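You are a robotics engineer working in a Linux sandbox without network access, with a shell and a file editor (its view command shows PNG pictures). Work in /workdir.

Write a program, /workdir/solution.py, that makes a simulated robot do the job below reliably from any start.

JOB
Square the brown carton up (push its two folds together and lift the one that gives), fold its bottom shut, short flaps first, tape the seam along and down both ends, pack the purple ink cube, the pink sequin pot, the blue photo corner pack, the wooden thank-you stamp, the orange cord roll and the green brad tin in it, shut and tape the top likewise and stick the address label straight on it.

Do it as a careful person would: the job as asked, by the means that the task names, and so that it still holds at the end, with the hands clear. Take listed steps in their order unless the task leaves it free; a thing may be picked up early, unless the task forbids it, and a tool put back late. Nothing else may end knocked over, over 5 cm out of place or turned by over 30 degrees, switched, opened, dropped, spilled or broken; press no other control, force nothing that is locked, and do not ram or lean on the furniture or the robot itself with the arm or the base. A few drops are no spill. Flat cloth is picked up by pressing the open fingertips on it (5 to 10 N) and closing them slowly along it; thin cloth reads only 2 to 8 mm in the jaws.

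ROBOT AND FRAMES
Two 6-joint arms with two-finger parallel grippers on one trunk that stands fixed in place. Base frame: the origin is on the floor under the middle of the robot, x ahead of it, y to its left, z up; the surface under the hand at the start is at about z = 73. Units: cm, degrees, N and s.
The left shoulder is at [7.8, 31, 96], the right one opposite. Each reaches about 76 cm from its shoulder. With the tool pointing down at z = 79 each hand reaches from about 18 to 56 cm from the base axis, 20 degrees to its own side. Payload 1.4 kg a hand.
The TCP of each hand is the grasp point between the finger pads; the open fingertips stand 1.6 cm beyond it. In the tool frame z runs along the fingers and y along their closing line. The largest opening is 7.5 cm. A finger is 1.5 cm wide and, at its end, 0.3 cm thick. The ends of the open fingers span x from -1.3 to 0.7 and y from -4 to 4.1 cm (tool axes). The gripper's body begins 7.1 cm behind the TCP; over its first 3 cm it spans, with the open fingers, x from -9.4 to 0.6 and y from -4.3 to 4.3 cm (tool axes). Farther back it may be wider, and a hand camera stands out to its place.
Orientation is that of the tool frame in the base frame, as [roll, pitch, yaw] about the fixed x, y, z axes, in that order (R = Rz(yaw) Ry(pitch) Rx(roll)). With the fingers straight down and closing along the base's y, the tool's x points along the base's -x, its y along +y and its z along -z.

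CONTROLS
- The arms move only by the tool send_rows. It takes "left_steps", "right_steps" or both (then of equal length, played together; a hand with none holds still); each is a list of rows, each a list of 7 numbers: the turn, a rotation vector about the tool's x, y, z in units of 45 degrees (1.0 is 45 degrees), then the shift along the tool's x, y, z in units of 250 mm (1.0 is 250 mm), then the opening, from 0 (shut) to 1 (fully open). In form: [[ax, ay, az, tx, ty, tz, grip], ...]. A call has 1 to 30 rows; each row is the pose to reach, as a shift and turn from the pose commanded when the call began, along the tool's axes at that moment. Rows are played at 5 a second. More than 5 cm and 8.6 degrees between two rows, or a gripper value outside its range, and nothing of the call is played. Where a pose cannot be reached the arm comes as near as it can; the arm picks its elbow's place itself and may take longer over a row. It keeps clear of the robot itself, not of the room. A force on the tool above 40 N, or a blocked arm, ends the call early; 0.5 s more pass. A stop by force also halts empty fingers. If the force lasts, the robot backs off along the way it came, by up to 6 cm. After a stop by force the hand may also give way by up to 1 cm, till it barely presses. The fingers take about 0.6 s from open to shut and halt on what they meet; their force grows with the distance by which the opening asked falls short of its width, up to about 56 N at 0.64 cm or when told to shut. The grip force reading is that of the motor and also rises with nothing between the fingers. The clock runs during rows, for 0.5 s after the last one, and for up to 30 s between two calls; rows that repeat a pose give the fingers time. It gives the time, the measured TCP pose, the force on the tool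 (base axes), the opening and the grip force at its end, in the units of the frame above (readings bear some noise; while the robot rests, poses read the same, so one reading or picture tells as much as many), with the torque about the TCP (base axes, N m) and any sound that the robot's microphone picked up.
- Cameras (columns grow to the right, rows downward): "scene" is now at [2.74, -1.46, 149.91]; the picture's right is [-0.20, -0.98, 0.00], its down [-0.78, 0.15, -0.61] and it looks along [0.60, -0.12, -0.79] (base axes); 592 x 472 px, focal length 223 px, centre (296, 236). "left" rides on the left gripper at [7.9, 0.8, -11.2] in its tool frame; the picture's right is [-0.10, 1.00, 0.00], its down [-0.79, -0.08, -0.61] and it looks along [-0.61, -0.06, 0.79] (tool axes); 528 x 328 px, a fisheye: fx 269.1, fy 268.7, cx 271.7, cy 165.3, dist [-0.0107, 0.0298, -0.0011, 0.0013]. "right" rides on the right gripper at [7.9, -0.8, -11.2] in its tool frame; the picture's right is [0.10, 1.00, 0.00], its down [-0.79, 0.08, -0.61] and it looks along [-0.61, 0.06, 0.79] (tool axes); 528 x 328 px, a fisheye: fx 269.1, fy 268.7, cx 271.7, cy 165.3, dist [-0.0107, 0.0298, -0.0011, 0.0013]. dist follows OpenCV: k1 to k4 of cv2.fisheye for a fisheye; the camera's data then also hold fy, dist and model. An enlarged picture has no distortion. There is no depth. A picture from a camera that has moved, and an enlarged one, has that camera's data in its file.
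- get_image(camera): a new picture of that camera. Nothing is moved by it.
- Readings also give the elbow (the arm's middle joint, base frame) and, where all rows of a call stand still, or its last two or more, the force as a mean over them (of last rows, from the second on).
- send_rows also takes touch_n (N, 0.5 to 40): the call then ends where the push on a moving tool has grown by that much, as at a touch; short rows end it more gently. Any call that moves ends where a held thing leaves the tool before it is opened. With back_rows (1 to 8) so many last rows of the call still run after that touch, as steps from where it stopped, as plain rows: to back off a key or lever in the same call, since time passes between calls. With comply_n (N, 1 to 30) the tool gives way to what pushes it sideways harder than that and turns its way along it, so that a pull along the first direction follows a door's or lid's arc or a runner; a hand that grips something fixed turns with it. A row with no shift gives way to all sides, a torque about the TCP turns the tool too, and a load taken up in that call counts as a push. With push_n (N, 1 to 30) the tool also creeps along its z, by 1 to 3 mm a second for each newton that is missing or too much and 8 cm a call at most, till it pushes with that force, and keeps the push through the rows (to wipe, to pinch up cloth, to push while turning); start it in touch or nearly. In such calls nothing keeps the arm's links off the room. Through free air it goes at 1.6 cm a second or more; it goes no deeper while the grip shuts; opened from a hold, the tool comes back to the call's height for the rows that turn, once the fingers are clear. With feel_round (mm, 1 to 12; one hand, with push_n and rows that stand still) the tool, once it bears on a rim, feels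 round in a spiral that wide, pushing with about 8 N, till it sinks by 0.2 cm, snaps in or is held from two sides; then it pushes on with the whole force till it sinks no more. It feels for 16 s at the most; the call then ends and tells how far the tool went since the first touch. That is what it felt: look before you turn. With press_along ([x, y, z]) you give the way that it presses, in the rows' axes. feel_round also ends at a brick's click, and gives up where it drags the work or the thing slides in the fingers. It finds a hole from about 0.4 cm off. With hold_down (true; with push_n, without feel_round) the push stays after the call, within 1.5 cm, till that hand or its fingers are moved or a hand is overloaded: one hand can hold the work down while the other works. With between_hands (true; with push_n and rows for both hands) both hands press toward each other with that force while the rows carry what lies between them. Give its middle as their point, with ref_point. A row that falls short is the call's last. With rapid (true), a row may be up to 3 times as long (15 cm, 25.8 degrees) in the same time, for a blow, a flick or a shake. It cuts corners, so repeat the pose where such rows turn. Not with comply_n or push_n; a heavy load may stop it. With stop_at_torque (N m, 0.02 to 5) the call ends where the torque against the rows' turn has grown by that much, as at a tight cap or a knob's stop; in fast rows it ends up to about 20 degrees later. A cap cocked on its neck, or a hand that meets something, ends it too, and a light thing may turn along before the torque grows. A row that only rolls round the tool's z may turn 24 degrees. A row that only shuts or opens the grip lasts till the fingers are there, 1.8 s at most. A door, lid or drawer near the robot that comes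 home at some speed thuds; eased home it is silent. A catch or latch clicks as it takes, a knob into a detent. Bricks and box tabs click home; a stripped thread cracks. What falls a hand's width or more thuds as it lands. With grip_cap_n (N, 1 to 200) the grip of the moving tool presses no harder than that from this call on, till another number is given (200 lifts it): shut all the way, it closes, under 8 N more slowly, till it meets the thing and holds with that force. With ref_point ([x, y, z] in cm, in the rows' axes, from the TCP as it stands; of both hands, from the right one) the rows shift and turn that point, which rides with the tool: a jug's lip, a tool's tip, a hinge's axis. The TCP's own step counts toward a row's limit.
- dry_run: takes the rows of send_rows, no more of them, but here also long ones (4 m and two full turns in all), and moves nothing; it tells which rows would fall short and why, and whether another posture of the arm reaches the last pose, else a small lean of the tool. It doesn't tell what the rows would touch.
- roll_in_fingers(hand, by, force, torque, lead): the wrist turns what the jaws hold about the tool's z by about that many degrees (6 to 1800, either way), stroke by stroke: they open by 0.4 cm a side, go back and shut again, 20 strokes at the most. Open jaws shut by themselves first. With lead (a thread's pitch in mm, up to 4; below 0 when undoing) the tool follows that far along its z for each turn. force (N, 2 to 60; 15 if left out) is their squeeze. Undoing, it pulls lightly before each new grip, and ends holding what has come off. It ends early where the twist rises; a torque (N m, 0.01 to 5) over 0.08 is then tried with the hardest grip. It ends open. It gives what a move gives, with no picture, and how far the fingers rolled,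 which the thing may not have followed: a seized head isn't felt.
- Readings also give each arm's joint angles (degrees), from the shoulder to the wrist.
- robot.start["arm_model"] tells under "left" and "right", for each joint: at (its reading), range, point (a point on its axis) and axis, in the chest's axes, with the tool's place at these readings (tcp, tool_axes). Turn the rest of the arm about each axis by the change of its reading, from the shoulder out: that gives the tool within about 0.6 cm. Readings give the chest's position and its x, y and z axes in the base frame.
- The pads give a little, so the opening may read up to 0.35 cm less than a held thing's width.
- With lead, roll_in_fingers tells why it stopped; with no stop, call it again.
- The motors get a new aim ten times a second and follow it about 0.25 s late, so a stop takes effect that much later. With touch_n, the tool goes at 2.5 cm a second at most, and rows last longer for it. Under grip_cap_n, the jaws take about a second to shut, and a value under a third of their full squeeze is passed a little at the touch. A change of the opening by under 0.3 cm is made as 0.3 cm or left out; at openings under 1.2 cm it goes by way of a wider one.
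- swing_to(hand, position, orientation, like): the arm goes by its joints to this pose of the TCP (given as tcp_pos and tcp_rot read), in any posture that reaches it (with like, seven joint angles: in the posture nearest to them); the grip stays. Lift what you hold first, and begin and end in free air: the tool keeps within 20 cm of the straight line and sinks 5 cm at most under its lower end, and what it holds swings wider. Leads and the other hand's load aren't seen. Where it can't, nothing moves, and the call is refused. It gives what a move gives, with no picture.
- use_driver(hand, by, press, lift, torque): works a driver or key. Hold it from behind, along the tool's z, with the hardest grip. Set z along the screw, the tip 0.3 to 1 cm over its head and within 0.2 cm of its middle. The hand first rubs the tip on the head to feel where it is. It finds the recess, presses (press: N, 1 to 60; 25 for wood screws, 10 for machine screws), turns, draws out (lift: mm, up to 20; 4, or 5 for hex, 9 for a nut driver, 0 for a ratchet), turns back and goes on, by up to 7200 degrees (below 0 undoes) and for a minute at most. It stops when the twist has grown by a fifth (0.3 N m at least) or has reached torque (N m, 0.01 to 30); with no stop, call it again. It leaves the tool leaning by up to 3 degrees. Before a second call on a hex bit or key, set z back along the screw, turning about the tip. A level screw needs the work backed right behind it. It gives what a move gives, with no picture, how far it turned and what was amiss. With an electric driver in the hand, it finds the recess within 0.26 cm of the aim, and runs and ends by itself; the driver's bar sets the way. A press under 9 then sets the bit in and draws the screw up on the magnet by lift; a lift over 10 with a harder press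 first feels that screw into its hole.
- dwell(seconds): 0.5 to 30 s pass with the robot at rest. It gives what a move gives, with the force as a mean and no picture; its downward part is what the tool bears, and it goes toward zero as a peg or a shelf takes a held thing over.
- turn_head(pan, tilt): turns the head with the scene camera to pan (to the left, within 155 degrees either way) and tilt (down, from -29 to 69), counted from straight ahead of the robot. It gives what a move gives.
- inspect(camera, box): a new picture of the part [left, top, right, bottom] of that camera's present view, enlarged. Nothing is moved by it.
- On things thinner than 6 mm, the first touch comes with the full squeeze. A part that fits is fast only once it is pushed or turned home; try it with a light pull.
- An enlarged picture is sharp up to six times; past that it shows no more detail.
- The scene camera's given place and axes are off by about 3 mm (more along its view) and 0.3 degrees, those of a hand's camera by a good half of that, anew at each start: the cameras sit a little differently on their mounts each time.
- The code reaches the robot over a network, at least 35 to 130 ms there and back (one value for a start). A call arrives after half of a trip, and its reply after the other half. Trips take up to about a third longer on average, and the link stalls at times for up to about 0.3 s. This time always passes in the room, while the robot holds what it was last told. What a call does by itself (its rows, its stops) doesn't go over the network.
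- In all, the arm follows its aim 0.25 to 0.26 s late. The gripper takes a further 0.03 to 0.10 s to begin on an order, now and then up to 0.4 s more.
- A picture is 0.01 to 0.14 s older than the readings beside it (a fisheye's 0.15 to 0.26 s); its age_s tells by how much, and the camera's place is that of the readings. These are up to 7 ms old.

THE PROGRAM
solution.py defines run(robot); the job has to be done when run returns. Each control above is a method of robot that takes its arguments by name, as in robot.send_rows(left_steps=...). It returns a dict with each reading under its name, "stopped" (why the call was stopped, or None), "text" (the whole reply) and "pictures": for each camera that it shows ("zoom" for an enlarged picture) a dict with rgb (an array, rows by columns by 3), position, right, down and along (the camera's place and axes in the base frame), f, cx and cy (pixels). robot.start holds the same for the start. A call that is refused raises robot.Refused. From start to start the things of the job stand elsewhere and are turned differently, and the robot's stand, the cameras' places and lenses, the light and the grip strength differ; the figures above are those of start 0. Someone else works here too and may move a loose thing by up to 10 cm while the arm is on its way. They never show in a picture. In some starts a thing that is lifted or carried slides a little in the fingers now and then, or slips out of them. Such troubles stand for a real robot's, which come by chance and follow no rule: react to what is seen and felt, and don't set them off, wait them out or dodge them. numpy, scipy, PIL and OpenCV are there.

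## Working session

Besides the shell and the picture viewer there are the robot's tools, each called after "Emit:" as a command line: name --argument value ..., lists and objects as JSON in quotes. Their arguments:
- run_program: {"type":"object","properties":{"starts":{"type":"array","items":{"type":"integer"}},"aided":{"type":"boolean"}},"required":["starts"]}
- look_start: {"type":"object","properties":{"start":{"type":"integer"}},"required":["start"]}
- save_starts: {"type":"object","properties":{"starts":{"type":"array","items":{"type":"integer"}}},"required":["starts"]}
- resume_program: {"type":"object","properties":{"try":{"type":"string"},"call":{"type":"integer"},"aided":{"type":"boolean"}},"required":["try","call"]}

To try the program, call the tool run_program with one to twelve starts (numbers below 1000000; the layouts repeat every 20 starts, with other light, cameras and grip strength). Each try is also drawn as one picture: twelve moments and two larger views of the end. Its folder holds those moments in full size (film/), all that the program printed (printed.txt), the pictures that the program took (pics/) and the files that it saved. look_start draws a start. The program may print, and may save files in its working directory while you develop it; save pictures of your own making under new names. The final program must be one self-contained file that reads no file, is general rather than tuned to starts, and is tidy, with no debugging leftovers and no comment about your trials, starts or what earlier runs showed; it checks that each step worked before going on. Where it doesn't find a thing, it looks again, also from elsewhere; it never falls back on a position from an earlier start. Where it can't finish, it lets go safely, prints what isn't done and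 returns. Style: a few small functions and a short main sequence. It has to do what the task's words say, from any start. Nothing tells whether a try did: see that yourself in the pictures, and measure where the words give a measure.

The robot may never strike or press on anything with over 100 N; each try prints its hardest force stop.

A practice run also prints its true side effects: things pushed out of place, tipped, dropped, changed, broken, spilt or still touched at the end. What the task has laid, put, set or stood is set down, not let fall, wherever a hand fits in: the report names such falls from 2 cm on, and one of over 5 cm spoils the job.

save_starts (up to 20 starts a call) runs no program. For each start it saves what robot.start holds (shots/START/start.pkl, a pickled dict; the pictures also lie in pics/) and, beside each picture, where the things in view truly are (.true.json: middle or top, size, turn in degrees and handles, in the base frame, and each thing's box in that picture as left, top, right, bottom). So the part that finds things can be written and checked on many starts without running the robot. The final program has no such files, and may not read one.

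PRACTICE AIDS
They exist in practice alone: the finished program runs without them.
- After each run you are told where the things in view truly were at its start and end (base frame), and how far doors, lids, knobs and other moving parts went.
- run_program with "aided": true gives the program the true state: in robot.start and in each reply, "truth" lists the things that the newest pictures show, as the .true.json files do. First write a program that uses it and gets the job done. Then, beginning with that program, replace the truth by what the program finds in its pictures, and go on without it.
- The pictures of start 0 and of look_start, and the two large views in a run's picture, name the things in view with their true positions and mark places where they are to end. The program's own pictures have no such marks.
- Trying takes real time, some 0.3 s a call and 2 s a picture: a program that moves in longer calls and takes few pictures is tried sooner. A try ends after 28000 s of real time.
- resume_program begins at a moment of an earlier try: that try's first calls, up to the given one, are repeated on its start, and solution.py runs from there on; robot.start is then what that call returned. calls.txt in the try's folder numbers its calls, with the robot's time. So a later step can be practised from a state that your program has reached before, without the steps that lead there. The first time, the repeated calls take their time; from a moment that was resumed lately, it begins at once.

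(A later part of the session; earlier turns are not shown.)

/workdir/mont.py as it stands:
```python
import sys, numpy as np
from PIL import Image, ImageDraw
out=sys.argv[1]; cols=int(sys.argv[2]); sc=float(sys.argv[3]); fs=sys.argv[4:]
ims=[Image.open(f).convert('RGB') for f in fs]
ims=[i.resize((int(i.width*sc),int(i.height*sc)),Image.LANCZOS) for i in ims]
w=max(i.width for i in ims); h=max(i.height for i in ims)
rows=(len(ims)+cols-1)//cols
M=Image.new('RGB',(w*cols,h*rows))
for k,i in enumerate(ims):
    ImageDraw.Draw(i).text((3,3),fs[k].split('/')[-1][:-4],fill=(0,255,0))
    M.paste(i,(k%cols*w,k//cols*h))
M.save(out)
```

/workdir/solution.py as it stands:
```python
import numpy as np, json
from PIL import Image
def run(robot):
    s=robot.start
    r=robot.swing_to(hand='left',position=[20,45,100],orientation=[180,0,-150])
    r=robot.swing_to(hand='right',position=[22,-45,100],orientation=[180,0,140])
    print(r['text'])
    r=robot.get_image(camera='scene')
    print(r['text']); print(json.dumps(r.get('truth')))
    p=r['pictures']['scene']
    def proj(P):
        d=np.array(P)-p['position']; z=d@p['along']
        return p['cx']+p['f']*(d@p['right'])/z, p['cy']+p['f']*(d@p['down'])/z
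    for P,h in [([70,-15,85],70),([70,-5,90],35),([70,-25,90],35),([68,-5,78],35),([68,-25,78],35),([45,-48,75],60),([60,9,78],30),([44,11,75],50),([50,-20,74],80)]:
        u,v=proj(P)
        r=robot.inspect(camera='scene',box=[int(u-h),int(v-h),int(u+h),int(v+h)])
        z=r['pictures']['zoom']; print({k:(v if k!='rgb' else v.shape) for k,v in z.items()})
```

View /workdir/pics/m.png

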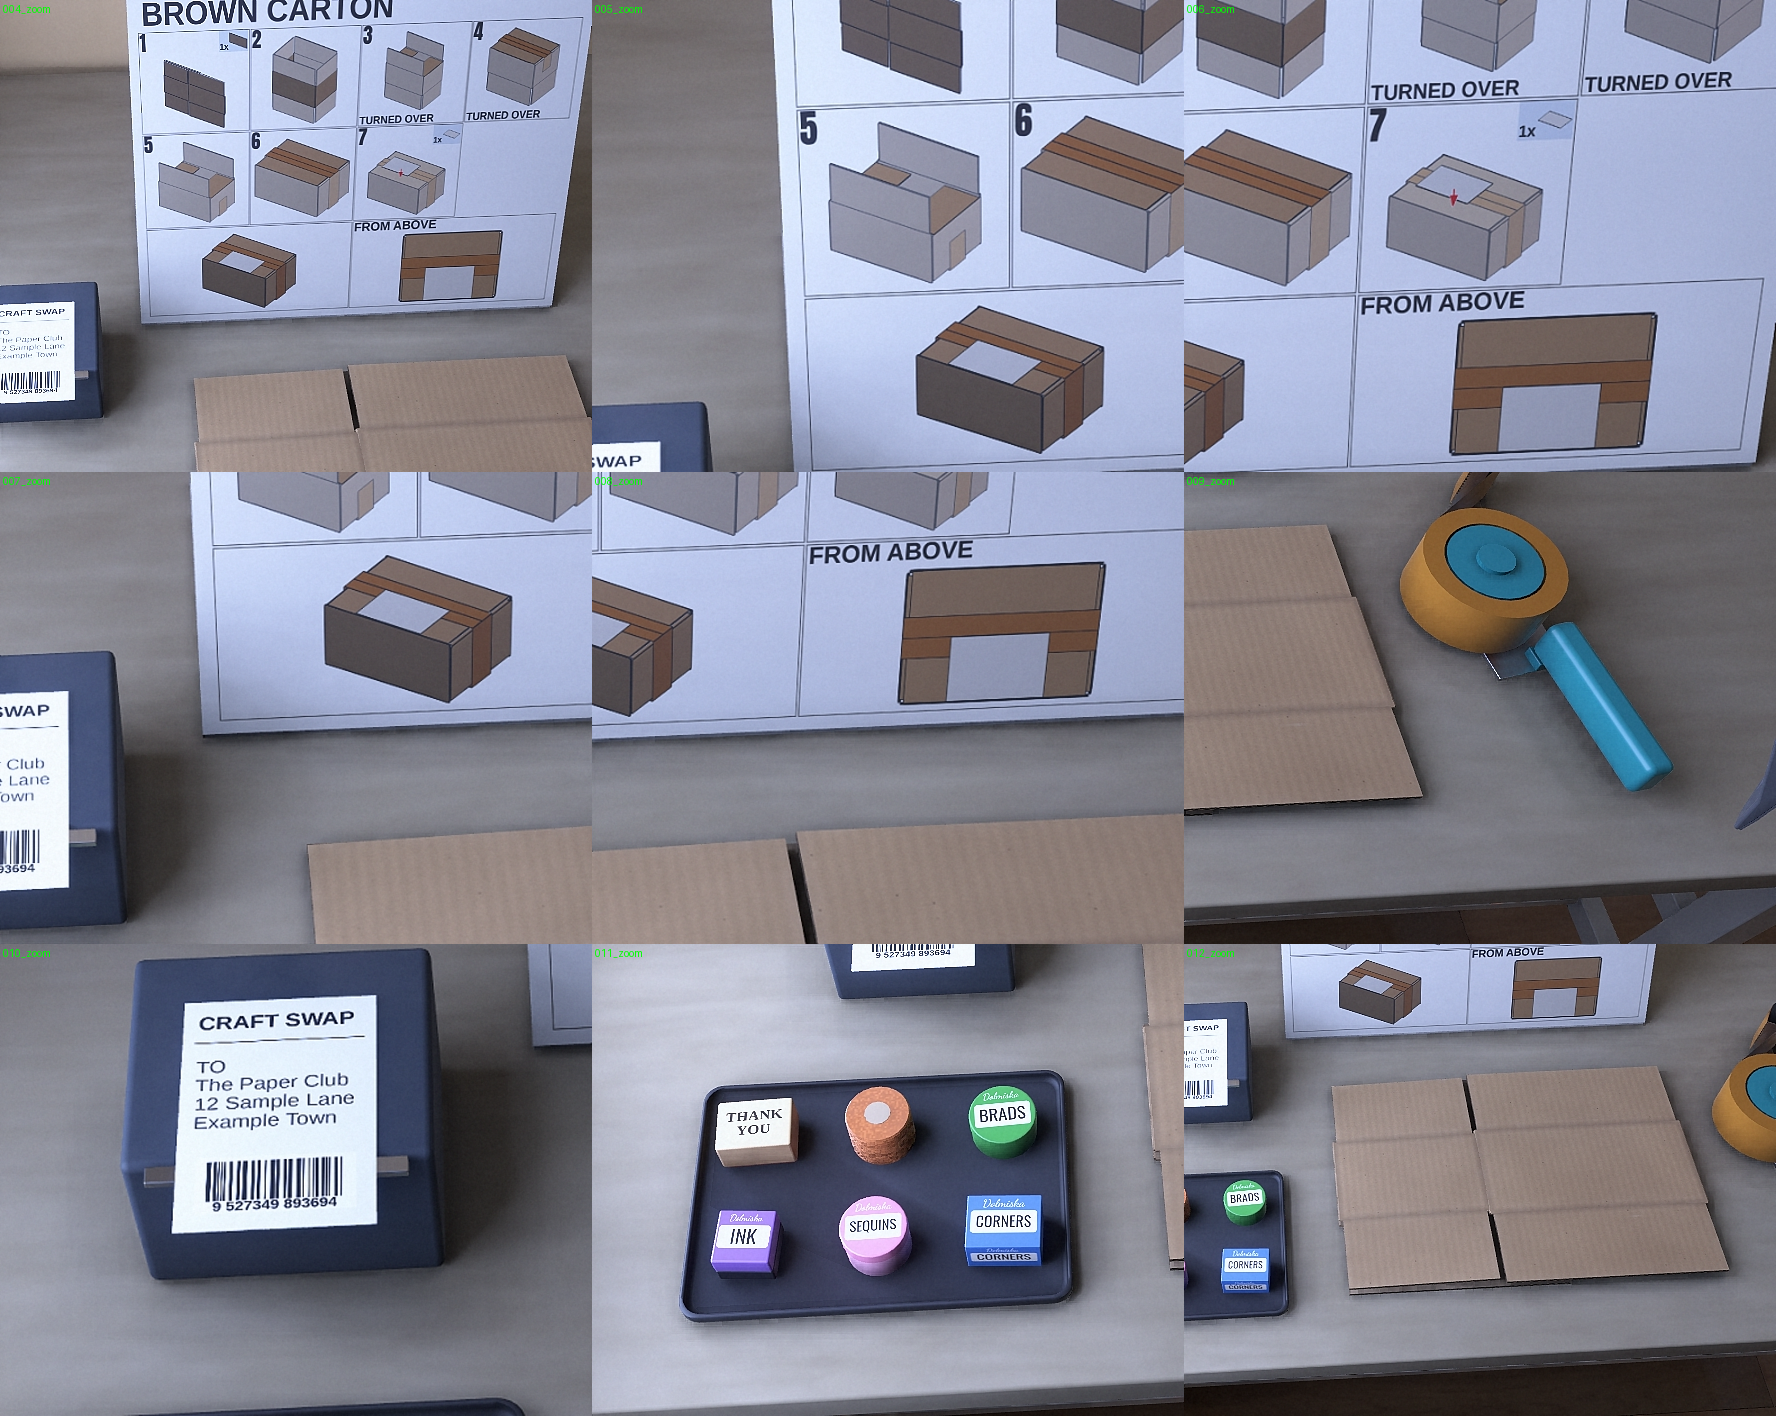

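View /workdir/runs/004_start10/film.png

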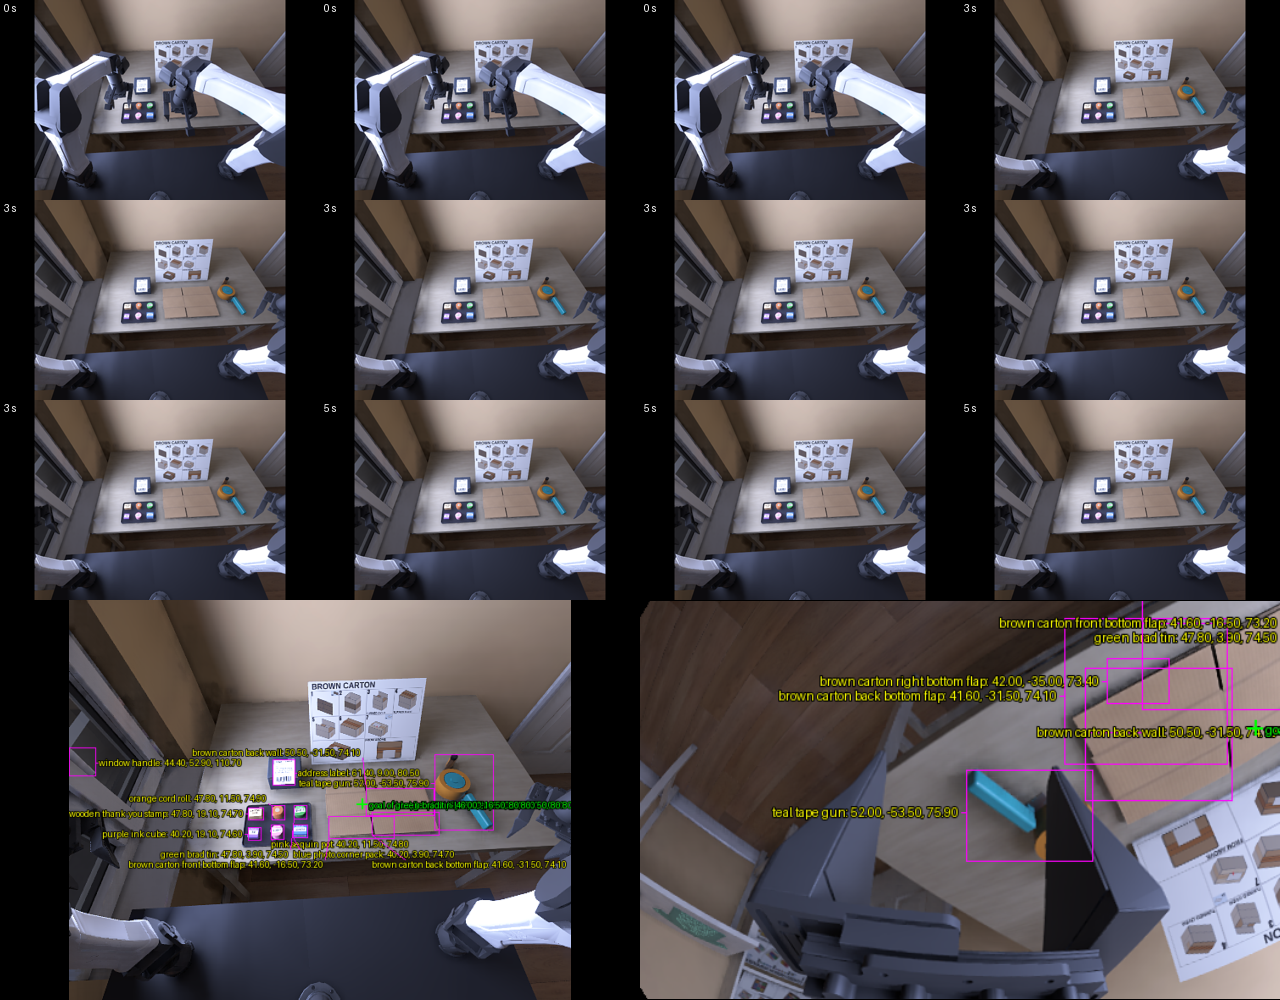

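```bash
cd /workdir; cat > base.py <<'EOF'
import numpy as np, json
import cv2
from scipy.spatial.transform import Rotation as Rot
np.set_printoptions(precision=2, suppress=True, linewidth=160)
def Rm(rpy): return Rot.from_euler('xyz', rpy, degrees=True).as_matrix()
def rpy(R): return Rot.from_matrix(R).as_euler('xyz', degrees=True)
def unit(v): v=np.asarray(v,float); return v/np.linalg.norm(v)
def rot(axis,deg): return Rot.from_rotvec(unit(axis)*np.radians(deg)).as_matrix()
def frame(z, x):
    z=unit(z); x=np.asarray(x,float); x=unit(x-z*(x@z)); return np.column_stack([x,np.cross(z,x),z])
LIM=np.array([[-148,173],[-88,118],[2,175],[-88,88],[2,178],[-118,118]],float)
def fk(hand,q,full=False):
    s=1 if hand=='right' else -1
    pts=[(6,-30*s,96),(8,-30*s,96),(8,-30*s,122.4),(32.5,-30*s,128.4),(39.9,-30*s,128.4),(43.43,-30*s,128.4)]
    axs=[(0,0,s),(0,1,0),(0,1,0),(0,1,0),(0,0,-s),(s,0,0)]
    q0=[0,0,90,0,90,0]
    R=np.eye(3); t=np.zeros(3); P=[]; A=[]
    for p,a,qq,z in zip(pts,axs,q,q0):
        p=np.array(p,float); P.append(R@p+t); A.append(R@np.array(a,float))
        Ri=rot(a,qq-z); t=R@(p-Ri@p)+t; R=R@Ri
    out=R@np.array([56.53,-30*s,124.0])+t, R@np.array([[0,0,1],[0,1,0],[-1,0,0.]])
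    return out+(np.array(P),np.array(A)) if full else out
def ik(hand,p,R):
    """Joint angles (elbow up) and the margin to the nearest limit in degrees (negative: out of reach)."""
    s=1 if hand=='right' else -1
    w=np.asarray(p,float)+R@np.array([-4.4,0,-16.63])-np.array([6,-30*s,96])
    a1=np.arctan2(w[1],w[0])
    Rl=rot((0,0,1),-np.degrees(a1))@R
    z=Rl[:,2]
    b=np.arcsin(np.clip(z[1],-1,1))
    pit=np.arctan2(-z[2],z[0])
    R5=rot((0,1,0),np.degrees(pit))@rot((0,0,1),np.degrees(b))
    M=R5.T@Rl@np.array([[0,0,1],[0,1,0],[-1,0,0.]]).T
    roll=np.degrees(np.arctan2(M[2,1],M[1,1]))
    r=np.hypot(w[0],w[1])-2-7.4*np.cos(pit); h=w[2]+7.4*np.sin(pit)
    L1,L2=26.4,np.hypot(24.5,6); d=np.hypot(r,h)
    c=(d*d+L1*L1-L2*L2)/(2*d*L1)
    if abs(c)>1: return None,-99
    el=np.arctan2(h,r)+np.arccos(c)
    q2=90-np.degrees(el)
    f=np.arctan2(h-L1*np.sin(el),r-L1*np.cos(el))
    q3=90+np.degrees(np.arctan2(6,24.5)-f)-q2
    q4=np.degrees(pit)-q2-(q3-90)
    q4=(q4+180)%360-180
    q=np.array([s*np.degrees(a1),q2,q3,q4,90-s*np.degrees(b),s*roll])
    return q,min((q-LIM[:,0]).min(),(LIM[:,1]-q).min())
class Bot:
    def __init__(s,robot):
        s.r=robot; s.last=robot.start; s.cmd={}; s.grip={}; s.n=0
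        for h in ('left','right'):
            s.cmd[h]=s.pose(h); s.grip[h]=min(1,s.last[h+'_opening']/7.5)
    def pose(s,h): return np.array(s.last[h+'_tcp_pos']), Rm(s.last[h+'_tcp_rot'])
    def call(s,name,**k):
        r=getattr(s.r,name)(**k); s.n+=1
        if 'left_tcp_pos' in r: s.last=r
        return r
    def swing(s,h,p,R):
        q,m=ik(h,p,R)
        k={} if q is None else dict(like=[float(x) for x in (q[0],q[1],0,*q[2:])])
        r=s.call('swing_to',hand=h,position=[float(x) for x in p],orientation=[float(x) for x in rpy(R)],**k)
        s.cmd[h]=(np.array(p,float),R); return r
    def rows(s,paths,**k):
        n=max(len(v) for v in paths.values())
        for i in range(0,n,30):
            a={}
            for h,path in paths.items():
                path=list(path)+[path[-1]]*(n-len(path))
                p0,R0=s.cmd[h]
                a[h+'_steps']=[[*map(float,Rot.from_matrix(R0.T@R).as_rotvec(degrees=True)/45),*map(float,R0.T@(p-p0)/25),float(g)] for p,R,g in path[i:i+30]]
                e=path[i:i+30][-1]; s.cmd[h]=(np.array(e[0]),e[1]); s.grip[h]=e[2]
            r=s.call('send_rows',**a,**k)
            if r['stopped']:
                print('STOPPED',r['stopped'])
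                for h in paths: s.cmd[h]=s.pose(h)
                break
        return r
    def line(s,h,p=None,R=None,g=None,step=3,turn=7,start=None,n=1):
        p0,R0,g0=start or (*s.cmd[h],s.grip[h])
        p=p0 if p is None else np.array(p,float); R=R0 if R is None else R; g=g0 if g is None else g
        rv=Rot.from_matrix(R0.T@R).as_rotvec()
        n=int(max(n,np.ceil(np.linalg.norm(p-p0)/step),np.ceil(np.degrees(np.linalg.norm(rv))/turn)))
        return [(p0+(p-p0)*t,R0@Rot.from_rotvec(rv*t).as_matrix(),g) for t in np.arange(1,n+1)/n]
    def move(s,h,p=None,R=None,g=None,step=3,turn=7,n=1,**k):
        return s.rows({h:s.line(h,p,R,g,step,turn,n=n)},**k)
    def show(s,tag=''):
        L=s.last
        for h in ('left','right'):
            p,R=s.pose(h); pc,Rc=s.cmd[h]
            print(f'[{s.n}] {tag} t={L["time_s"]} {h[0]} p={p} err={p-pc} rerr={Rot.from_matrix(R@Rc.T).as_rotvec(degrees=True)} F={L[h+"_contact_force"]} T={L[h+"_torque"]} o={L[h+"_opening"]} gf={L[h+"_grip_force"]}')
    def pic(s,cam='scene'):
        return s.call('get_image',camera=cam)['pictures'][cam]
    def zoom(s,P,half,view,cam='scene'):
        u,v=project(view,P); H,W=view['rgb'].shape[:2]
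        hw=half*W/H
        u=min(max(u,hw),W-hw); v=min(max(v,half),H-half)
        return s.call('inspect',camera=cam,box=[int(u-hw),int(v-half),int(u+hw),int(v+half)])['pictures']['zoom']
def project(c,P):
    d=np.asarray(P,float)-c['position']; x,y,z=d@c['right'],d@c['down'],d@c['along']
    if c.get('model')=='fisheye':
        r=np.hypot(x,y)+1e-9; t=np.arctan2(r,z); k=c['dist']
        t=t*(1+k[0]*t**2+k[1]*t**4+k[2]*t**6+k[3]*t**8)
        return np.stack([c['cx']+c['f']*t*x/r,c['cy']+c['fy']*t*y/r],-1)
    return np.stack([c['cx']+c['f']*x/z,c['cy']+c.get('fy',c['f'])*y/z],-1)
def ray(c,uv):
    uv=np.asarray(uv,float); x=(uv[...,0]-c['cx'])/c['f']; y=(uv[...,1]-c['cy'])/c.get('fy',c['f']); z=np.ones_like(x)
    if c.get('model')=='fisheye':
        td=np.hypot(x,y)+1e-9; t=td.copy(); k=c['dist']
        for _ in range(8): t=td/(1+k[0]*t**2+k[1]*t**4+k[2]*t**6+k[3]*t**8)
        x,y,z=x/td*np.sin(t),y/td*np.sin(t),np.cos(t)
    d=x[...,None]*c['right']+y[...,None]*c['down']+z[...,None]*c['along']
    return d/np.linalg.norm(d,axis=-1,keepdims=True)
def onz(c,uv,z):
    d=ray(c,uv); return c['position']+d*((z-c['position'][2])/d[...,2])[...,None]
def loadpic(f):
    c=json.load(open(f[:-4]+'.json'))
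    c={k:(np.array(v) if isinstance(v,list) else v) for k,v in c.items()}
    c['rgb']=cv2.imread(f)[...,::-1].copy(); return c
CAM={'left':np.array([7.9,.8,-11.2]),'right':np.array([7.9,-.8,-11.2])}
def aim(h,eye,target,up):
    """Tool pose that puts the hand camera at eye, looking at target; up = the picture's up."""
    s=1 if h=='right' else -1
    al=unit([-.61,.06*s,.79]); ri=unit([.10*s,1,0]); C=np.column_stack([ri,np.cross(al,ri),al])
    a=unit(np.array(target,float)-eye); d=-np.array(up,float); d=unit(d-a*(d@a))
    R=np.column_stack([np.cross(d,a),d,a])@C.T
    R=Rot.from_matrix(R).as_matrix()
    return np.array(eye,float)-R@CAM[h],R
EOF
python3 - <<'EOF'
from base import *
import pickle
for i in (0,1,10):
    s=pickle.load(open(f'shots/{i}/start.pkl','rb'))
    for h in ('left','right'):
        q=s[h+'_joint angles']; q=q[:2]+q[3:]
        p,R=fk(h,q); print(q,p,s[h+'_tcp_pos'],ik(h,np.array(s[h+'_tcp_pos']),Rm(s[h+'_tcp_rot'])))
rng=np.random.default_rng(0)
for h in ('left','right'):
    q=np.array([20,30,80,20,50,40.]); print(ik(h,*fk(h,q)))
for eye,tg,up in [((55,-54,100),(55,-53,75),(-1,0,0)),((58,-40,88),(58,-53,75),(0,0,1)),((58,-40,88),(58,-53,75),(0,0,-1)),((58,-66,90),(58,-53,75),(0,0,1)),((58,-66,90),(58,-53,75),(-1,0,0)),((58,-40,90),(58,-53,75),(-1,0,0)),((40,-45,90),(58,-53,75),(0,0,1)),((58,-35,84),(60,-52,76),(0,0,1)),((58,-70,84),(60,-52,76),(0,0,1))]:
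    p,R=aim('right',np.array(eye,float),tg,up); print(eye,up,p,ik('right',p,R))
EOF
```

```text
[-28.7, 5.8, 106.4, 67.7, 90.4, -28.4] [27.56 44.32 94.54] [27.52, 44.31, 94.49] (array([-28.74,   5.85, 106.48,  67.7 ,  90.36, -28.44]), np.float64(20.296543445692976))
[22.2, 22.5, 85.1, 72.2, 89.7, 21.9] [ 36.15 -15.83  94.67] [36.16, -15.82, 94.69] (array([22.19, 22.48, 85.07, 72.21, 89.67, 21.89]), np.float64(15.791646246855635))
[13.2, 9.2, 93.1, 77.4, 89.9, 13.0] [32.32 22.78 98.65] [32.27, 22.77, 98.63] (array([13.21,  9.15, 93.23, 77.39, 89.85, 13.01]), np.float64(10.613074435694784))
[33.0, 19.3, 89.3, 71.0, 89.7, 32.8] [ 31.77 -10.32  94.75] [31.76, -10.31, 94.71] (array([32.99, 19.35, 89.33, 70.97, 89.63, 32.79]), np.float64(17.03283711713101))
[21.5, 21.4, 86.6, 71.6, 90.2, 21.2] [36.01 16.53 94.65] [36.01, 16.54, 94.67] (array([21.48, 21.34, 86.64, 71.56, 90.18, 21.18]), np.float64(16.43976668278887))
[39.2, 7.3, 88.6, 84.3, 89.9, 39.0] [ 25.03 -10.87 101.62] [25.04, -10.86, 101.61] (array([39.23,  7.34, 88.58, 84.3 , 89.95, 39.03]), np.float64(3.7017123453257454))
(array([20., 30., 80., 20., 50., 40.]), np.float64(48.00000000000002))
(array([20., 30., 80., 20., 50., 40.]), np.float64(48.00000000000002))
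(55, -54, 100) (-1, 0, 0) [ 54.41 -53.44  86.3 ] (None, -99)
(58, -40, 88) (0, 0, 1) [ 57.98 -50.12  78.72] (array([  -3.35,   87.64,   49.57,   18.08,  172.08, -109.23]), np.float64(5.922312111632834))
(58, -40, 88) (0, 0, -1) [ 58.02 -49.28  77.88] (None, -99)
(58, -66, 90) (0, 0, 1) [ 58.02 -56.57  80.02] (None, -99)
(58, -66, 90) (-1, 0, 0) [ 57.41 -57.    79.65] (None, -99)
(58, -40, 90) (-1, 0, 0) [ 57.41 -48.97  79.62] (None, -99)
(40, -45, 90) (0, 0, 1) [ 50.29 -49.59  82.16] (array([ -23.01,   75.53,  125.32, -111.37,   90.97, -174.32]), np.float64(-56.315459012085284))
(58, -35, 84) (0, 0, 1) [ 59.46 -47.59  78.73] (None, -99)
(58, -70, 84) (0, 0, 1) [ 59.43 -57.29  79.  ] (None, -99)
```

```bash
cd /workdir; cat > mk.sh <<'EOF'
#!/bin/bash
# usage: mk.sh file... -> concatenates into solution.py
cat "$@" | grep -v '^from base import\|^from dev' > /workdir/solution.py
EOF
chmod +x mk.sh
cat > e1.py <<'EOF'
from base import *
def run(robot):
    b=Bot(robot)
    b.swing('left',[20,45,100],Rm([180,0,-150]))
    b.swing('right',[20,-50,100],Rm([180,0,130]))
    b.call('turn_head',pan=-40,tilt=55)
    v=b.pic(); T={t['name']:t for t in b.last['truth']}
    g=T['teal tape gun']; print(g)
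    c=np.array(g['centre']); d=rot((0,0,1),g['yaw'])[:,0]
    for k in (-8,2,12): b.zoom(c+k*d,30,v)
    tip=c+8*d
    for eye in [tip+(0,0,24),tip+(0,17,14),tip+(0,22,7),tip+(-2,-17,14),tip+(-14,12,14),tip+(12,8,18),tip+(12,12,10),c+(-5,20,12)]:
        best=None
        for a in range(0,360,10):
            al=unit(tip-eye); u0=unit(np.cross(al,[.3,.2,.9])); up=rot(al,a)@u0
            p,R=aim('right',eye,tip,up); q,m=ik('right',p,R)
            if p[2]>81 and (best is None or m>best[0]): best=(m,p,R)
        print(eye,best)
        if best and best[0]>1:
            b.move('right',b.cmd['right'][0]*[1,1,0]+[0,0,92])
            try:
                b.swing('right',best[1]+[0,0,3],best[2]); b.move('right',best[1]); b.show()
            except robot.Refused as e: print(e); continue
            w=b.pic('right'); b.zoom(tip,90,w,'right')
EOF
./mk.sh base.py e1.py
```

```text
(no output)
```

Emit:
run_program --starts '[16]' --aided true

```text
start 16: the program ran to its end; ended at 26 s after 34 calls; force stops 0; side effects: none; picture: runs/005_start16/film.png
truly, at the start (base frame, cm): brown carton middle [32.8, -9.7, 73.2], turned -84.0 degrees; purple ink cube middle [29.9, 11.1, 74.6], turned 85.0 degrees; brown carton inside top [28.4, -10.2, 80.8], turned -84.0 degrees; pink sequin pot middle [30.0, 18.7, 74.8], turned 90.0 degrees; blue photo corner pack middle [30.2, 26.3, 74.7], turned 86.0 degrees; wooden thank-you stamp middle [22.3, 11.3, 74.7], turned 91.0 degrees; orange cord roll middle [22.4, 18.9, 74.9], turned 87.0 degrees; green brad tin middle [22.6, 26.5, 74.5], turned 92.0 degrees; address label middle [49.1, 19.0, 80.5], turned -85.0 degrees; supplies tray middle [26.2, 18.8, 73.5], turned 89.0 degrees; brown carton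 left bottom flap middle [24.0, -7.1, 73.8], turned to 0.0 degrees (shut 90.0, open 0.0); brown carton front bottom flap middle [24.0, -10.6, 73.2], turned to 0.0 degrees (shut 90.0, open 0.0); brown carton left wall middle [32.5, -6.2, 73.8], turned to 2.0 degrees (shut 90.0, open 0.0); label feeder middle [51.7, 19.2, 76.7], turned -85.0 degrees; brown carton left top flap middle [40.9, -5.3, 73.8], turned to 0.0 degrees (shut 90.0, open 0.0); brown carton back bottom flap middle [25.6, -25.5, 74.1], turned to 0.0 degrees (shut 90.0, open 0.0)
truly, at the end (base frame, cm): brown carton middle [32.8, -9.7, 73.2], turned -84.0 degrees; purple ink cube middle [29.9, 11.1, 74.6], turned 85.0 degrees; brown carton inside top [28.4, -10.2, 80.8], turned -84.0 degrees; pink sequin pot middle [30.0, 18.7, 74.8], turned 90.0 degrees; blue photo corner pack middle [30.2, 26.3, 74.7], turned 86.0 degrees; wooden thank-you stamp middle [22.3, 11.3, 74.7], turned 91.0 degrees; orange cord roll middle [22.4, 18.9, 74.9], turned 87.0 degrees; green brad tin middle [22.6, 26.5, 74.5], turned 92.0 degrees; address label middle [49.1, 19.0, 80.5], turned -85.0 degrees; teal tape gun middle [35.7, -42.8, 75.9], turned 4.0 degrees; brown carton back wall middle [34.4, -24.6, 74.1], turned to 178.0 degrees (shut 90.0, open 0.0); brown carton back top flap middle [43.3, -23.7, 74.1], turned to 0.0 degrees (shut 90.0, open 0.0); brown carton back bottom flap middle [25.6, -25.5, 74.1], turned to 0.0 degrees (shut 90.0, open 0.0); brown carton front top flap middle [41.7, -8.8, 73.2], turned to 0.0 degrees (shut 90.0, open 0.0); brown carton front bottom flap middle [24.0, -10.6, 73.2], turned to 0.0 degrees (shut 90.0, open 0.0); brown carton left wall middle [32.5, -6.2, 73.8], turned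 to 2.0 degrees (shut 90.0, open 0.0)
truly, parts that move: brown carton left bottom flap turns from 90 (shut) to 0 (open) degrees: 0 at the start, 0 to 0 on the way, 0 at the end; brown carton front bottom flap turns from 90 (shut) to 0 (open) degrees: 0 at the start, 0 to 0 on the way, 0 at the end; brown carton left wall turns from 90 (shut) to 0 (open) degrees: 2 at the start, 2 to 2 on the way, 2 at the end; brown carton left top flap turns from 90 (shut) to 0 (open) degrees: 0 at the start, 0 to 0 on the way, 0 at the end; brown carton back bottom flap turns from 90 (shut) to 0 (open) degrees: 0 at the start, 0 to 0 on the way, 0 at the end; brown carton front top flap turns from 90 (shut) to 0 (open) degrees: 0 at the start, 0 to 0 on the way, 0 at the end; brown carton back wall turns from 90 (shut) to 0 (open) degrees: 178 at the start, 178 to 178 on the way, 178 at the end; brown carton back top flap turns from 90 (shut) to 0 (open) degrees: 0 at the start, 0 to 0 on the way, 0 at the end
 -42.83,  86.18]), array([[-0.19, -0.98, -0.07],
       [-0.77,  0.19, -0.61],
       [ 0.61, -0.06, -0.79]]))
[10]  t=8.9 l p=[20.03 45.13 99.99] err=[ 0.03  0.13 -0.01] rerr=[0.4  0.11 0.3 ] F=[-0.3, 0.0, 0.3] T=[0.02, 0.04, 0.02] o=7.5 gf=0.1
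[10]  t=8.9 r p=[ 43.61 -42.78  86.18] err=[ 0.01  0.05 -0.  ] rerr=[ 0.16 -0.14 -0.22] F=[0.0, 0.6, 1.8] T=[0.04, 0.01, -0.02] o=7.5 gf=0.1
[ 43.68 -25.24  89.9 ] (np.float64(3.530281517280855), array([ 43.85, -36.19,  81.62]), array([[ 0.15, -0.97,  0.19],
       [-0.02, -0.19, -0.98],
       [ 0.99,  0.14, -0.05]]))
it found no way there; nothing moved
[ 43.68 -20.24  82.9 ] None
[ 41.68 -59.24  89.9 ] (np.float64(16.31199254216463), array([ 43.45, -48.57,  81.45]), array([[ 0.68,  0.4 ,  0.61],
       [-0.34, -0.56,  0.75],
       [ 0.64, -0.72, -0.25]]))
[16]  t=13.9 l p=[20.03 45.12 99.99] err=[ 0.03  0.12 -0.01] rerr=[0.4  0.11 0.3 ] F=[0.4, 1.6, 0.0] T=[0.01, 0.02, 0.01] o=7.5 gf=0.0
[16]  t=13.9 r p=[ 43.53 -48.82  82.16] err=[ 0.08 -0.25  0.71] rerr=[ 1.02 -0.02 -0.43] F=[-1.5, -0.8, 10.1] T=[-0.61, 0.9, 0.21] o=7.44 gf=0.1
[ 29.68 -30.24  89.9 ] (np.float64(56.93137791514221), array([ 37.63, -37.22,  81.14]), array([[-0.79,  0.6 ,  0.11],
       [ 0.55,  0.78, -0.29],
       [-0.26, -0.17, -0.95]]))
[21]  t=17.7 l p=[20.03 45.11 99.99] err=[ 0.03  0.11 -0.01] rerr=[0.31 0.06 0.3 ] F=[-0.2, 0.3, -0.5] T=[0.0, -0.01, -0.01] o=7.5 gf=0.2
[21]  t=17.7 r p=[ 37.65 -37.23  81.36] err=[ 0.02 -0.01  0.22] rerr=[ 0.09 -0.15 -0.22] F=[0.1, 0.1, 0.3] T=[0.02, -0.01, -0.01] o=7.5 gf=0.2
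[ 55.68 -34.24  93.9 ] (np.float64(17.033222338040986), array([ 48.79, -39.53,  83.27]), array([[ 0.59, -0.8 , -0.15],
       [-0.52, -0.23, -0.82],
       [ 0.62,  0.56, -0.55]]))
[26]  t=21.7 l p=[20.03 45.11 99.99] err=[ 0.03  0.11 -0.01] rerr=[0.31 0.06 0.3 ] F=[0.9, 0.7, 0.2] T=[0.04, 0.03, 0.04] o=7.5 gf=0.2
[26]  t=21.7 r p=[ 48.64 -39.45  83.41] err=[-0.15  0.08  0.14] rerr=[ 0.18  0.11 -0.15] F=[-2.1, -1.3, -0.5] T=[0.0, 0.02, 0.0] o=7.5 gf=0.1
[ 55.68 -30.24  85.9 ] None
[ 30.7 -22.8  87.9] (np.float64(53.715761823202754), array([ 37.22, -32.8 ,  81.12]), array([[-0.58,  0.81,  0.11],
       [ 0.7 ,  0.57, -0.44],
       [-0.42, -0.18, -0.89]]))
[31]  t=25.7 l p=[20.03 45.11 99.99] err=[ 0.03  0.11 -0.01] rerr=[ 0.36 -0.02  0.3 ] F=[-0.6, -0.5, 0.1] T=[-0.01, 0.03, 0.01] o=7.5 gf=0.0
[31]  t=25.7 r p=[ 37.25 -32.94  81.28] err=[ 0.03 -0.14  0.16] rerr=[-0.22 -0.05  0.17] F=[-0.4, 0.6, 1.3] T=[-0.01, 0.02, 0.0] o=7.5 gf=0.0
```

```bash
cd /workdir; ls runs/005_start16/pics/*.png; python3 mont.py pics/m.png 3 1 runs/005_start16/pics/00[4-7]*.png runs/005_start16/pics/01[1278]*.png; python3 mont.py pics/m2.png 3 1.1  runs/005_start16/pics/0[23]*.png
```

```text
runs/005_start16/pics/000_left.png
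runs/005_start16/pics/000_right.png
runs/005_start16/pics/000_scene.png
runs/005_start16/pics/004_scene.png
runs/005_start16/pics/005_zoom.png
runs/005_start16/pics/006_zoom.png
runs/005_start16/pics/007_zoom.png
runs/005_start16/pics/011_right.png
runs/005_start16/pics/012_zoom.png
runs/005_start16/pics/019_right.png
runs/005_start16/pics/020_zoom.png
runs/005_start16/pics/025_right.png
runs/005_start16/pics/026_zoom.png
runs/005_start16/pics/031_right.png
runs/005_start16/pics/032_zoom.png
runs/005_start16/pics/036_right.png
runs/005_start16/pics/037_zoom.png
```

View /workdir/pics/m.png

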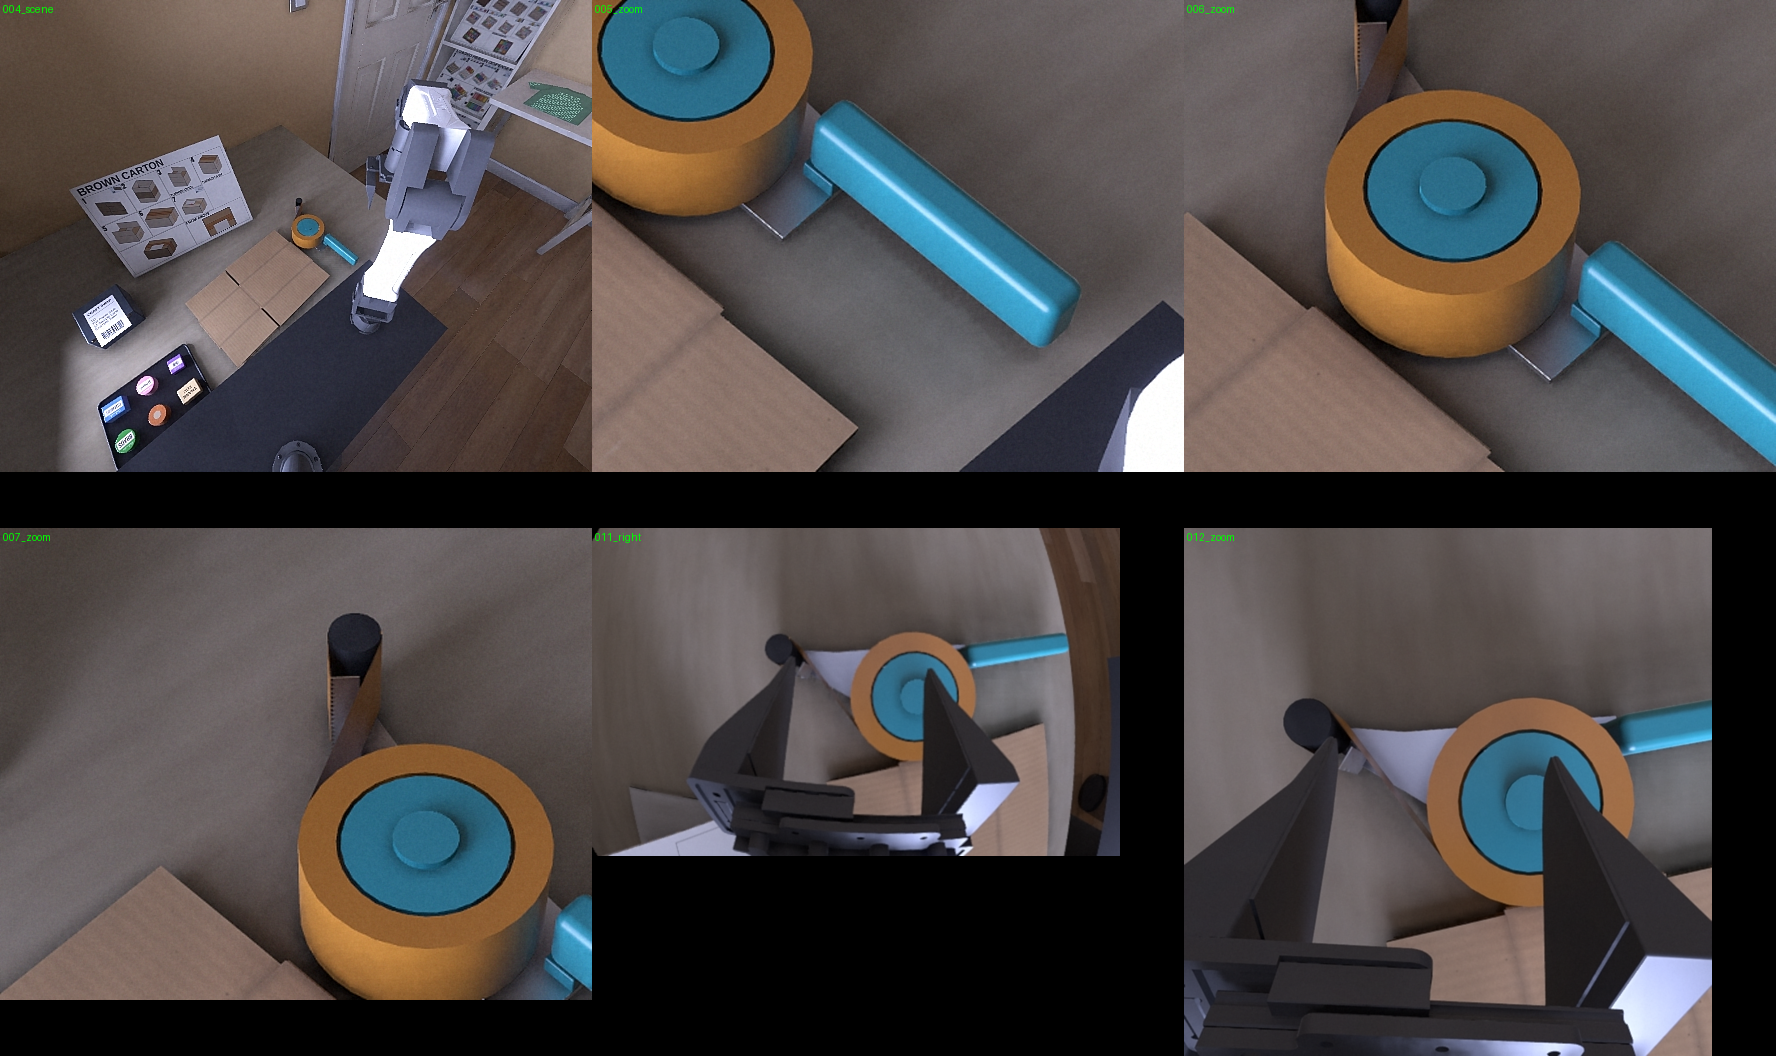

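View /workdir/pics/m2.png

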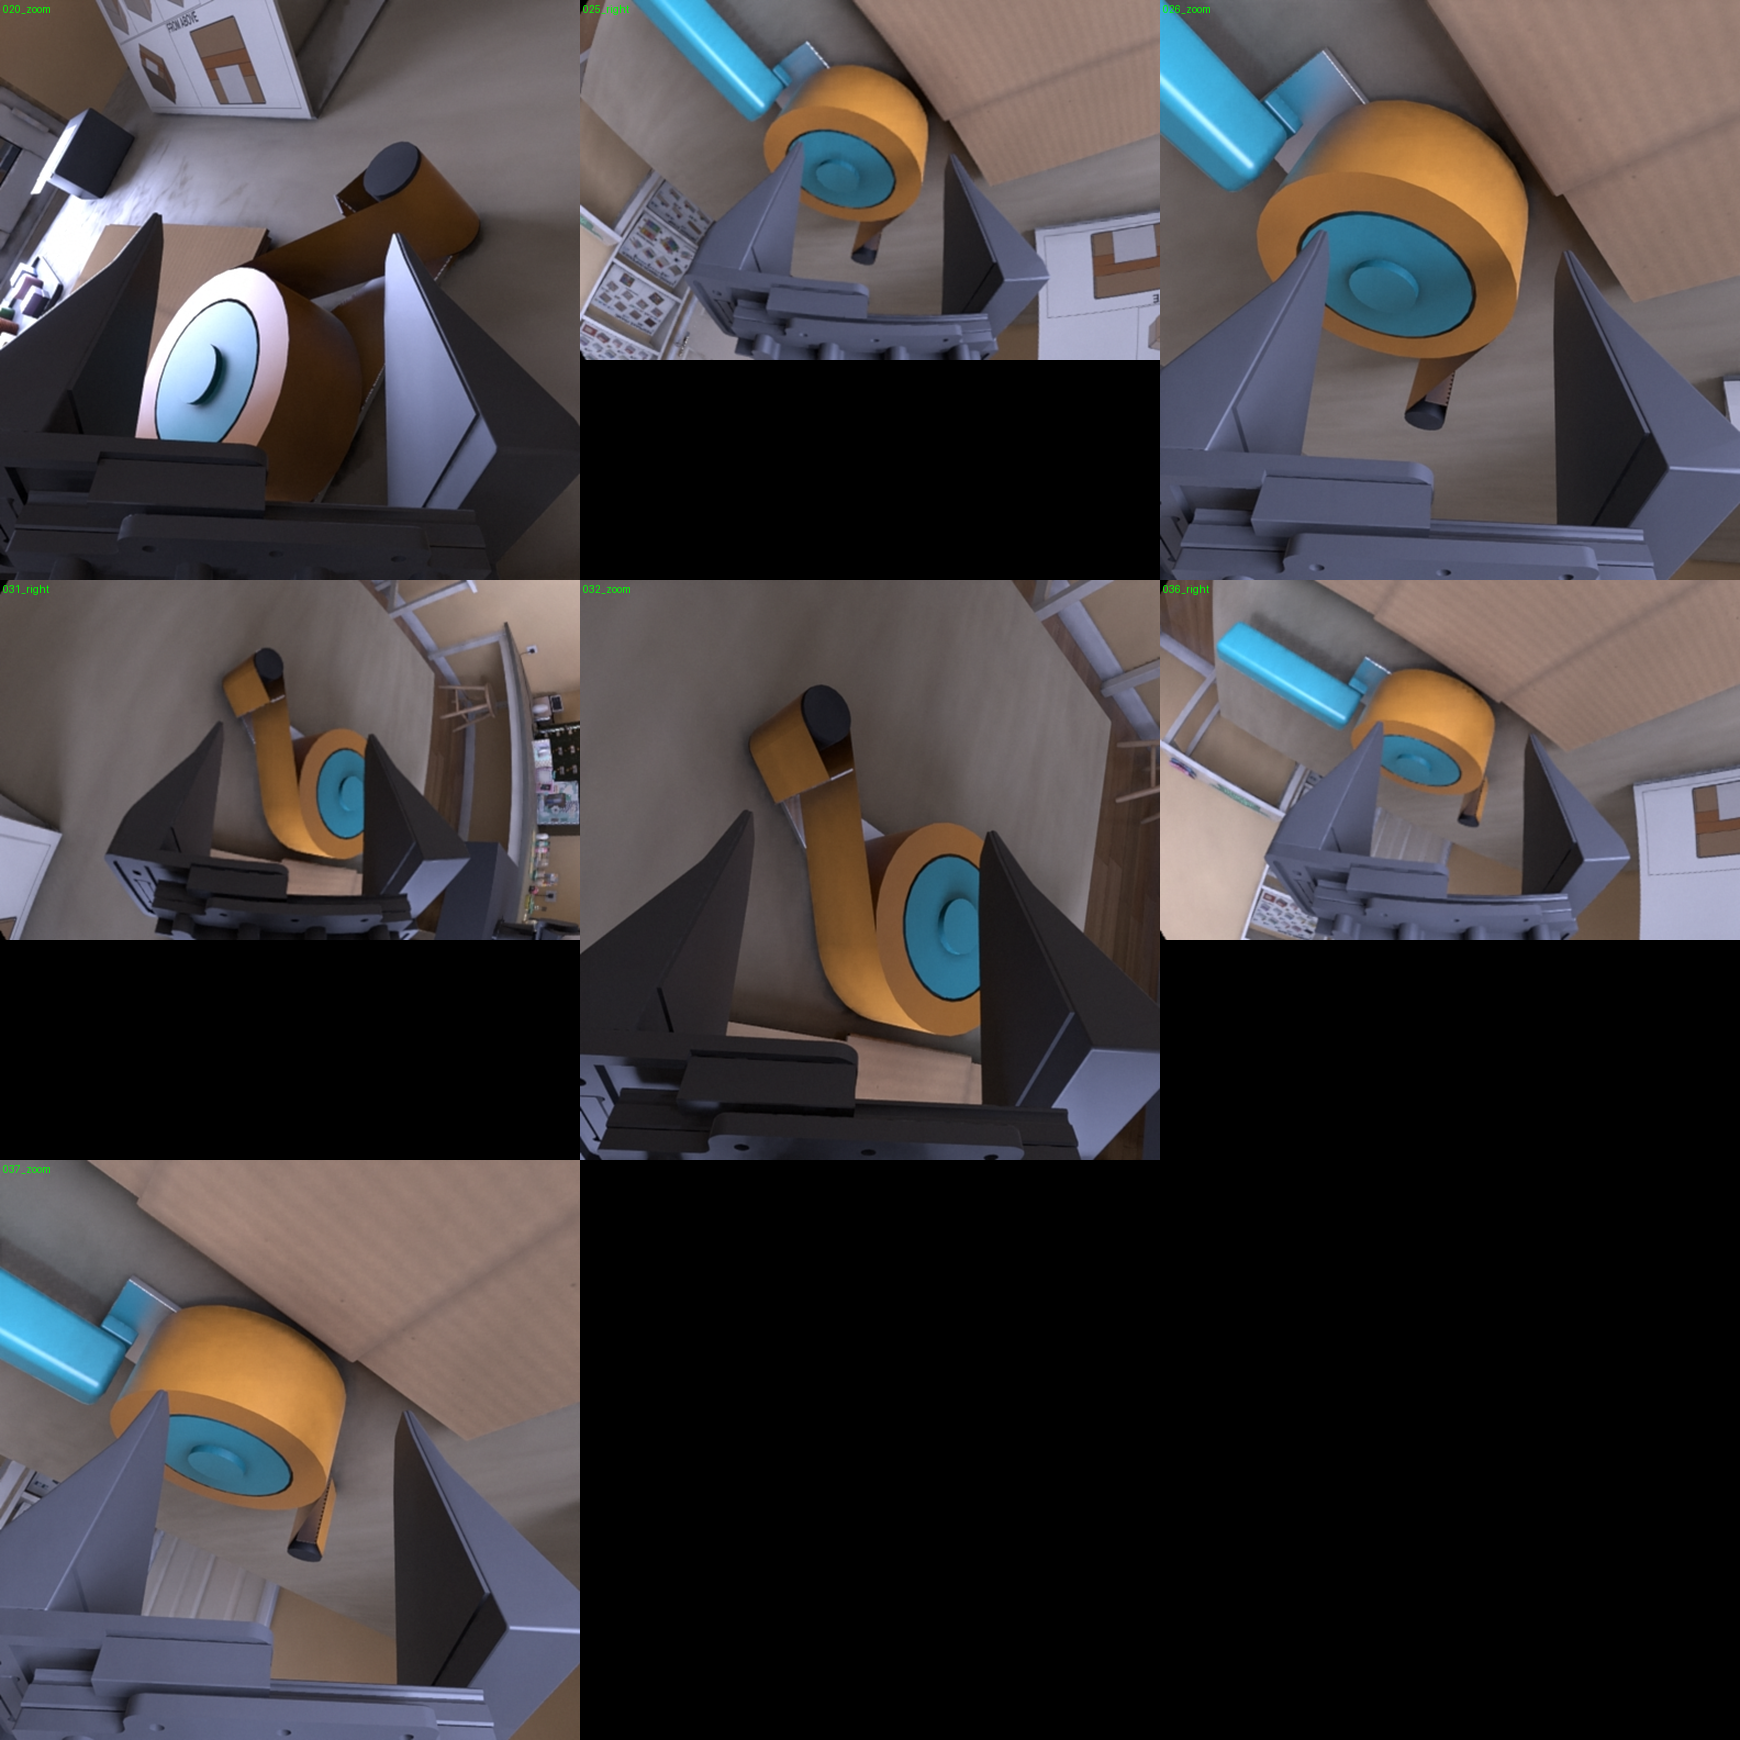

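```bash
cd /workdir; grep -h -o '"name": "window handle", "centre": [^]]*]' shots/*/pics/000_*.true.json | sort | uniq -c
cat > e2.py <<'EOF'
from base import *
import pickle
def run(robot):
    b=Bot(robot)
    b.swing('right',*fk('right',[-65,-20,110,70,90,0]))
    b.swing('left',*fk('left',[-15,-35,125,80,90,0]))
    b.call('turn_head',pan=-12,tilt=58)
    v=b.pic(); T={t['name']:t for t in b.last['truth']}
    for k in (robot.start['truth']): T.setdefault(k['name'],k)
    out={'truth':T,'pics':[v]}
    c=np.array(T['brown carton inside']['top']); c[2]=74
    f=v['f']/250
    out['pics'].append(b.zoom(c+[4,-5,0],75*f,v))
    out['pics'].append(b.zoom(c+[6,-36,0],60*f,v))
    out['pics'].append(b.zoom(T['orange cord roll']['centre'],50*f,v))
    out['pics'].append(b.zoom(T['address label']['centre'],30*f,v))
    pickle.dump(out,open('survey.pkl','wb'))
EOF
python3 -c "
from base import *
print(fk('right',[-65,-20,110,70,90,0],1),fk('left',[-15,-35,125,80,90,0],1))"
./mk.sh base.py e2.py
```

```text
      3 "name": "window handle", "centre": [39.4, 52.9, 110.7]
      3 "name": "window handle", "centre": [44.4, 52.9, 110.7]
      3 "name": "window handle", "centre": [44.4, 57.9, 110.7]
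      9 "name": "window handle", "centre": [49.4, 47.9, 110.7]
(array([ 15.11, -49.54, 102.72]), array([[-0.4 ,  0.91,  0.14],
       [ 0.85,  0.42, -0.31],
       [-0.34,  0.  , -0.94]]), array([[  6.  , -30.  ,  96.  ],
       [  6.85, -31.81,  96.  ],
       [  3.03, -23.63, 120.81],
       [ 13.38, -45.83, 126.81],
       [ 14.45, -48.13, 119.85],
       [ 14.96, -49.22, 116.54]]), array([[ 0.  ,  0.  ,  1.  ],
       [ 0.91,  0.42,  0.  ],
       [ 0.91,  0.42,  0.  ],
       [ 0.91,  0.42,  0.  ],
       [-0.4 ,  0.85, -0.34],
       [ 0.14, -0.31, -0.94]])) (array([16.82, 32.9 , 99.2 ]), array([[-0.95, -0.26,  0.17],
       [-0.25,  0.97,  0.04],
       [-0.17,  0.  , -0.98]]), array([[  6.  ,  30.  ,  96.  ],
       [  7.93,  30.52,  96.  ],
       [ -6.69,  26.6 , 117.63],
       [ 16.97,  32.94, 123.63],
       [ 18.21,  33.27, 116.34],
       [ 18.8 ,  33.43, 112.86]]), array([[ 0.  ,  0.  , -1.  ],
       [-0.26,  0.97,  0.  ],
       [-0.26,  0.97,  0.  ],
       [-0.26,  0.97,  0.  ],
       [ 0.95,  0.25,  0.17],
       [-0.17, -0.04,  0.98]]))
```

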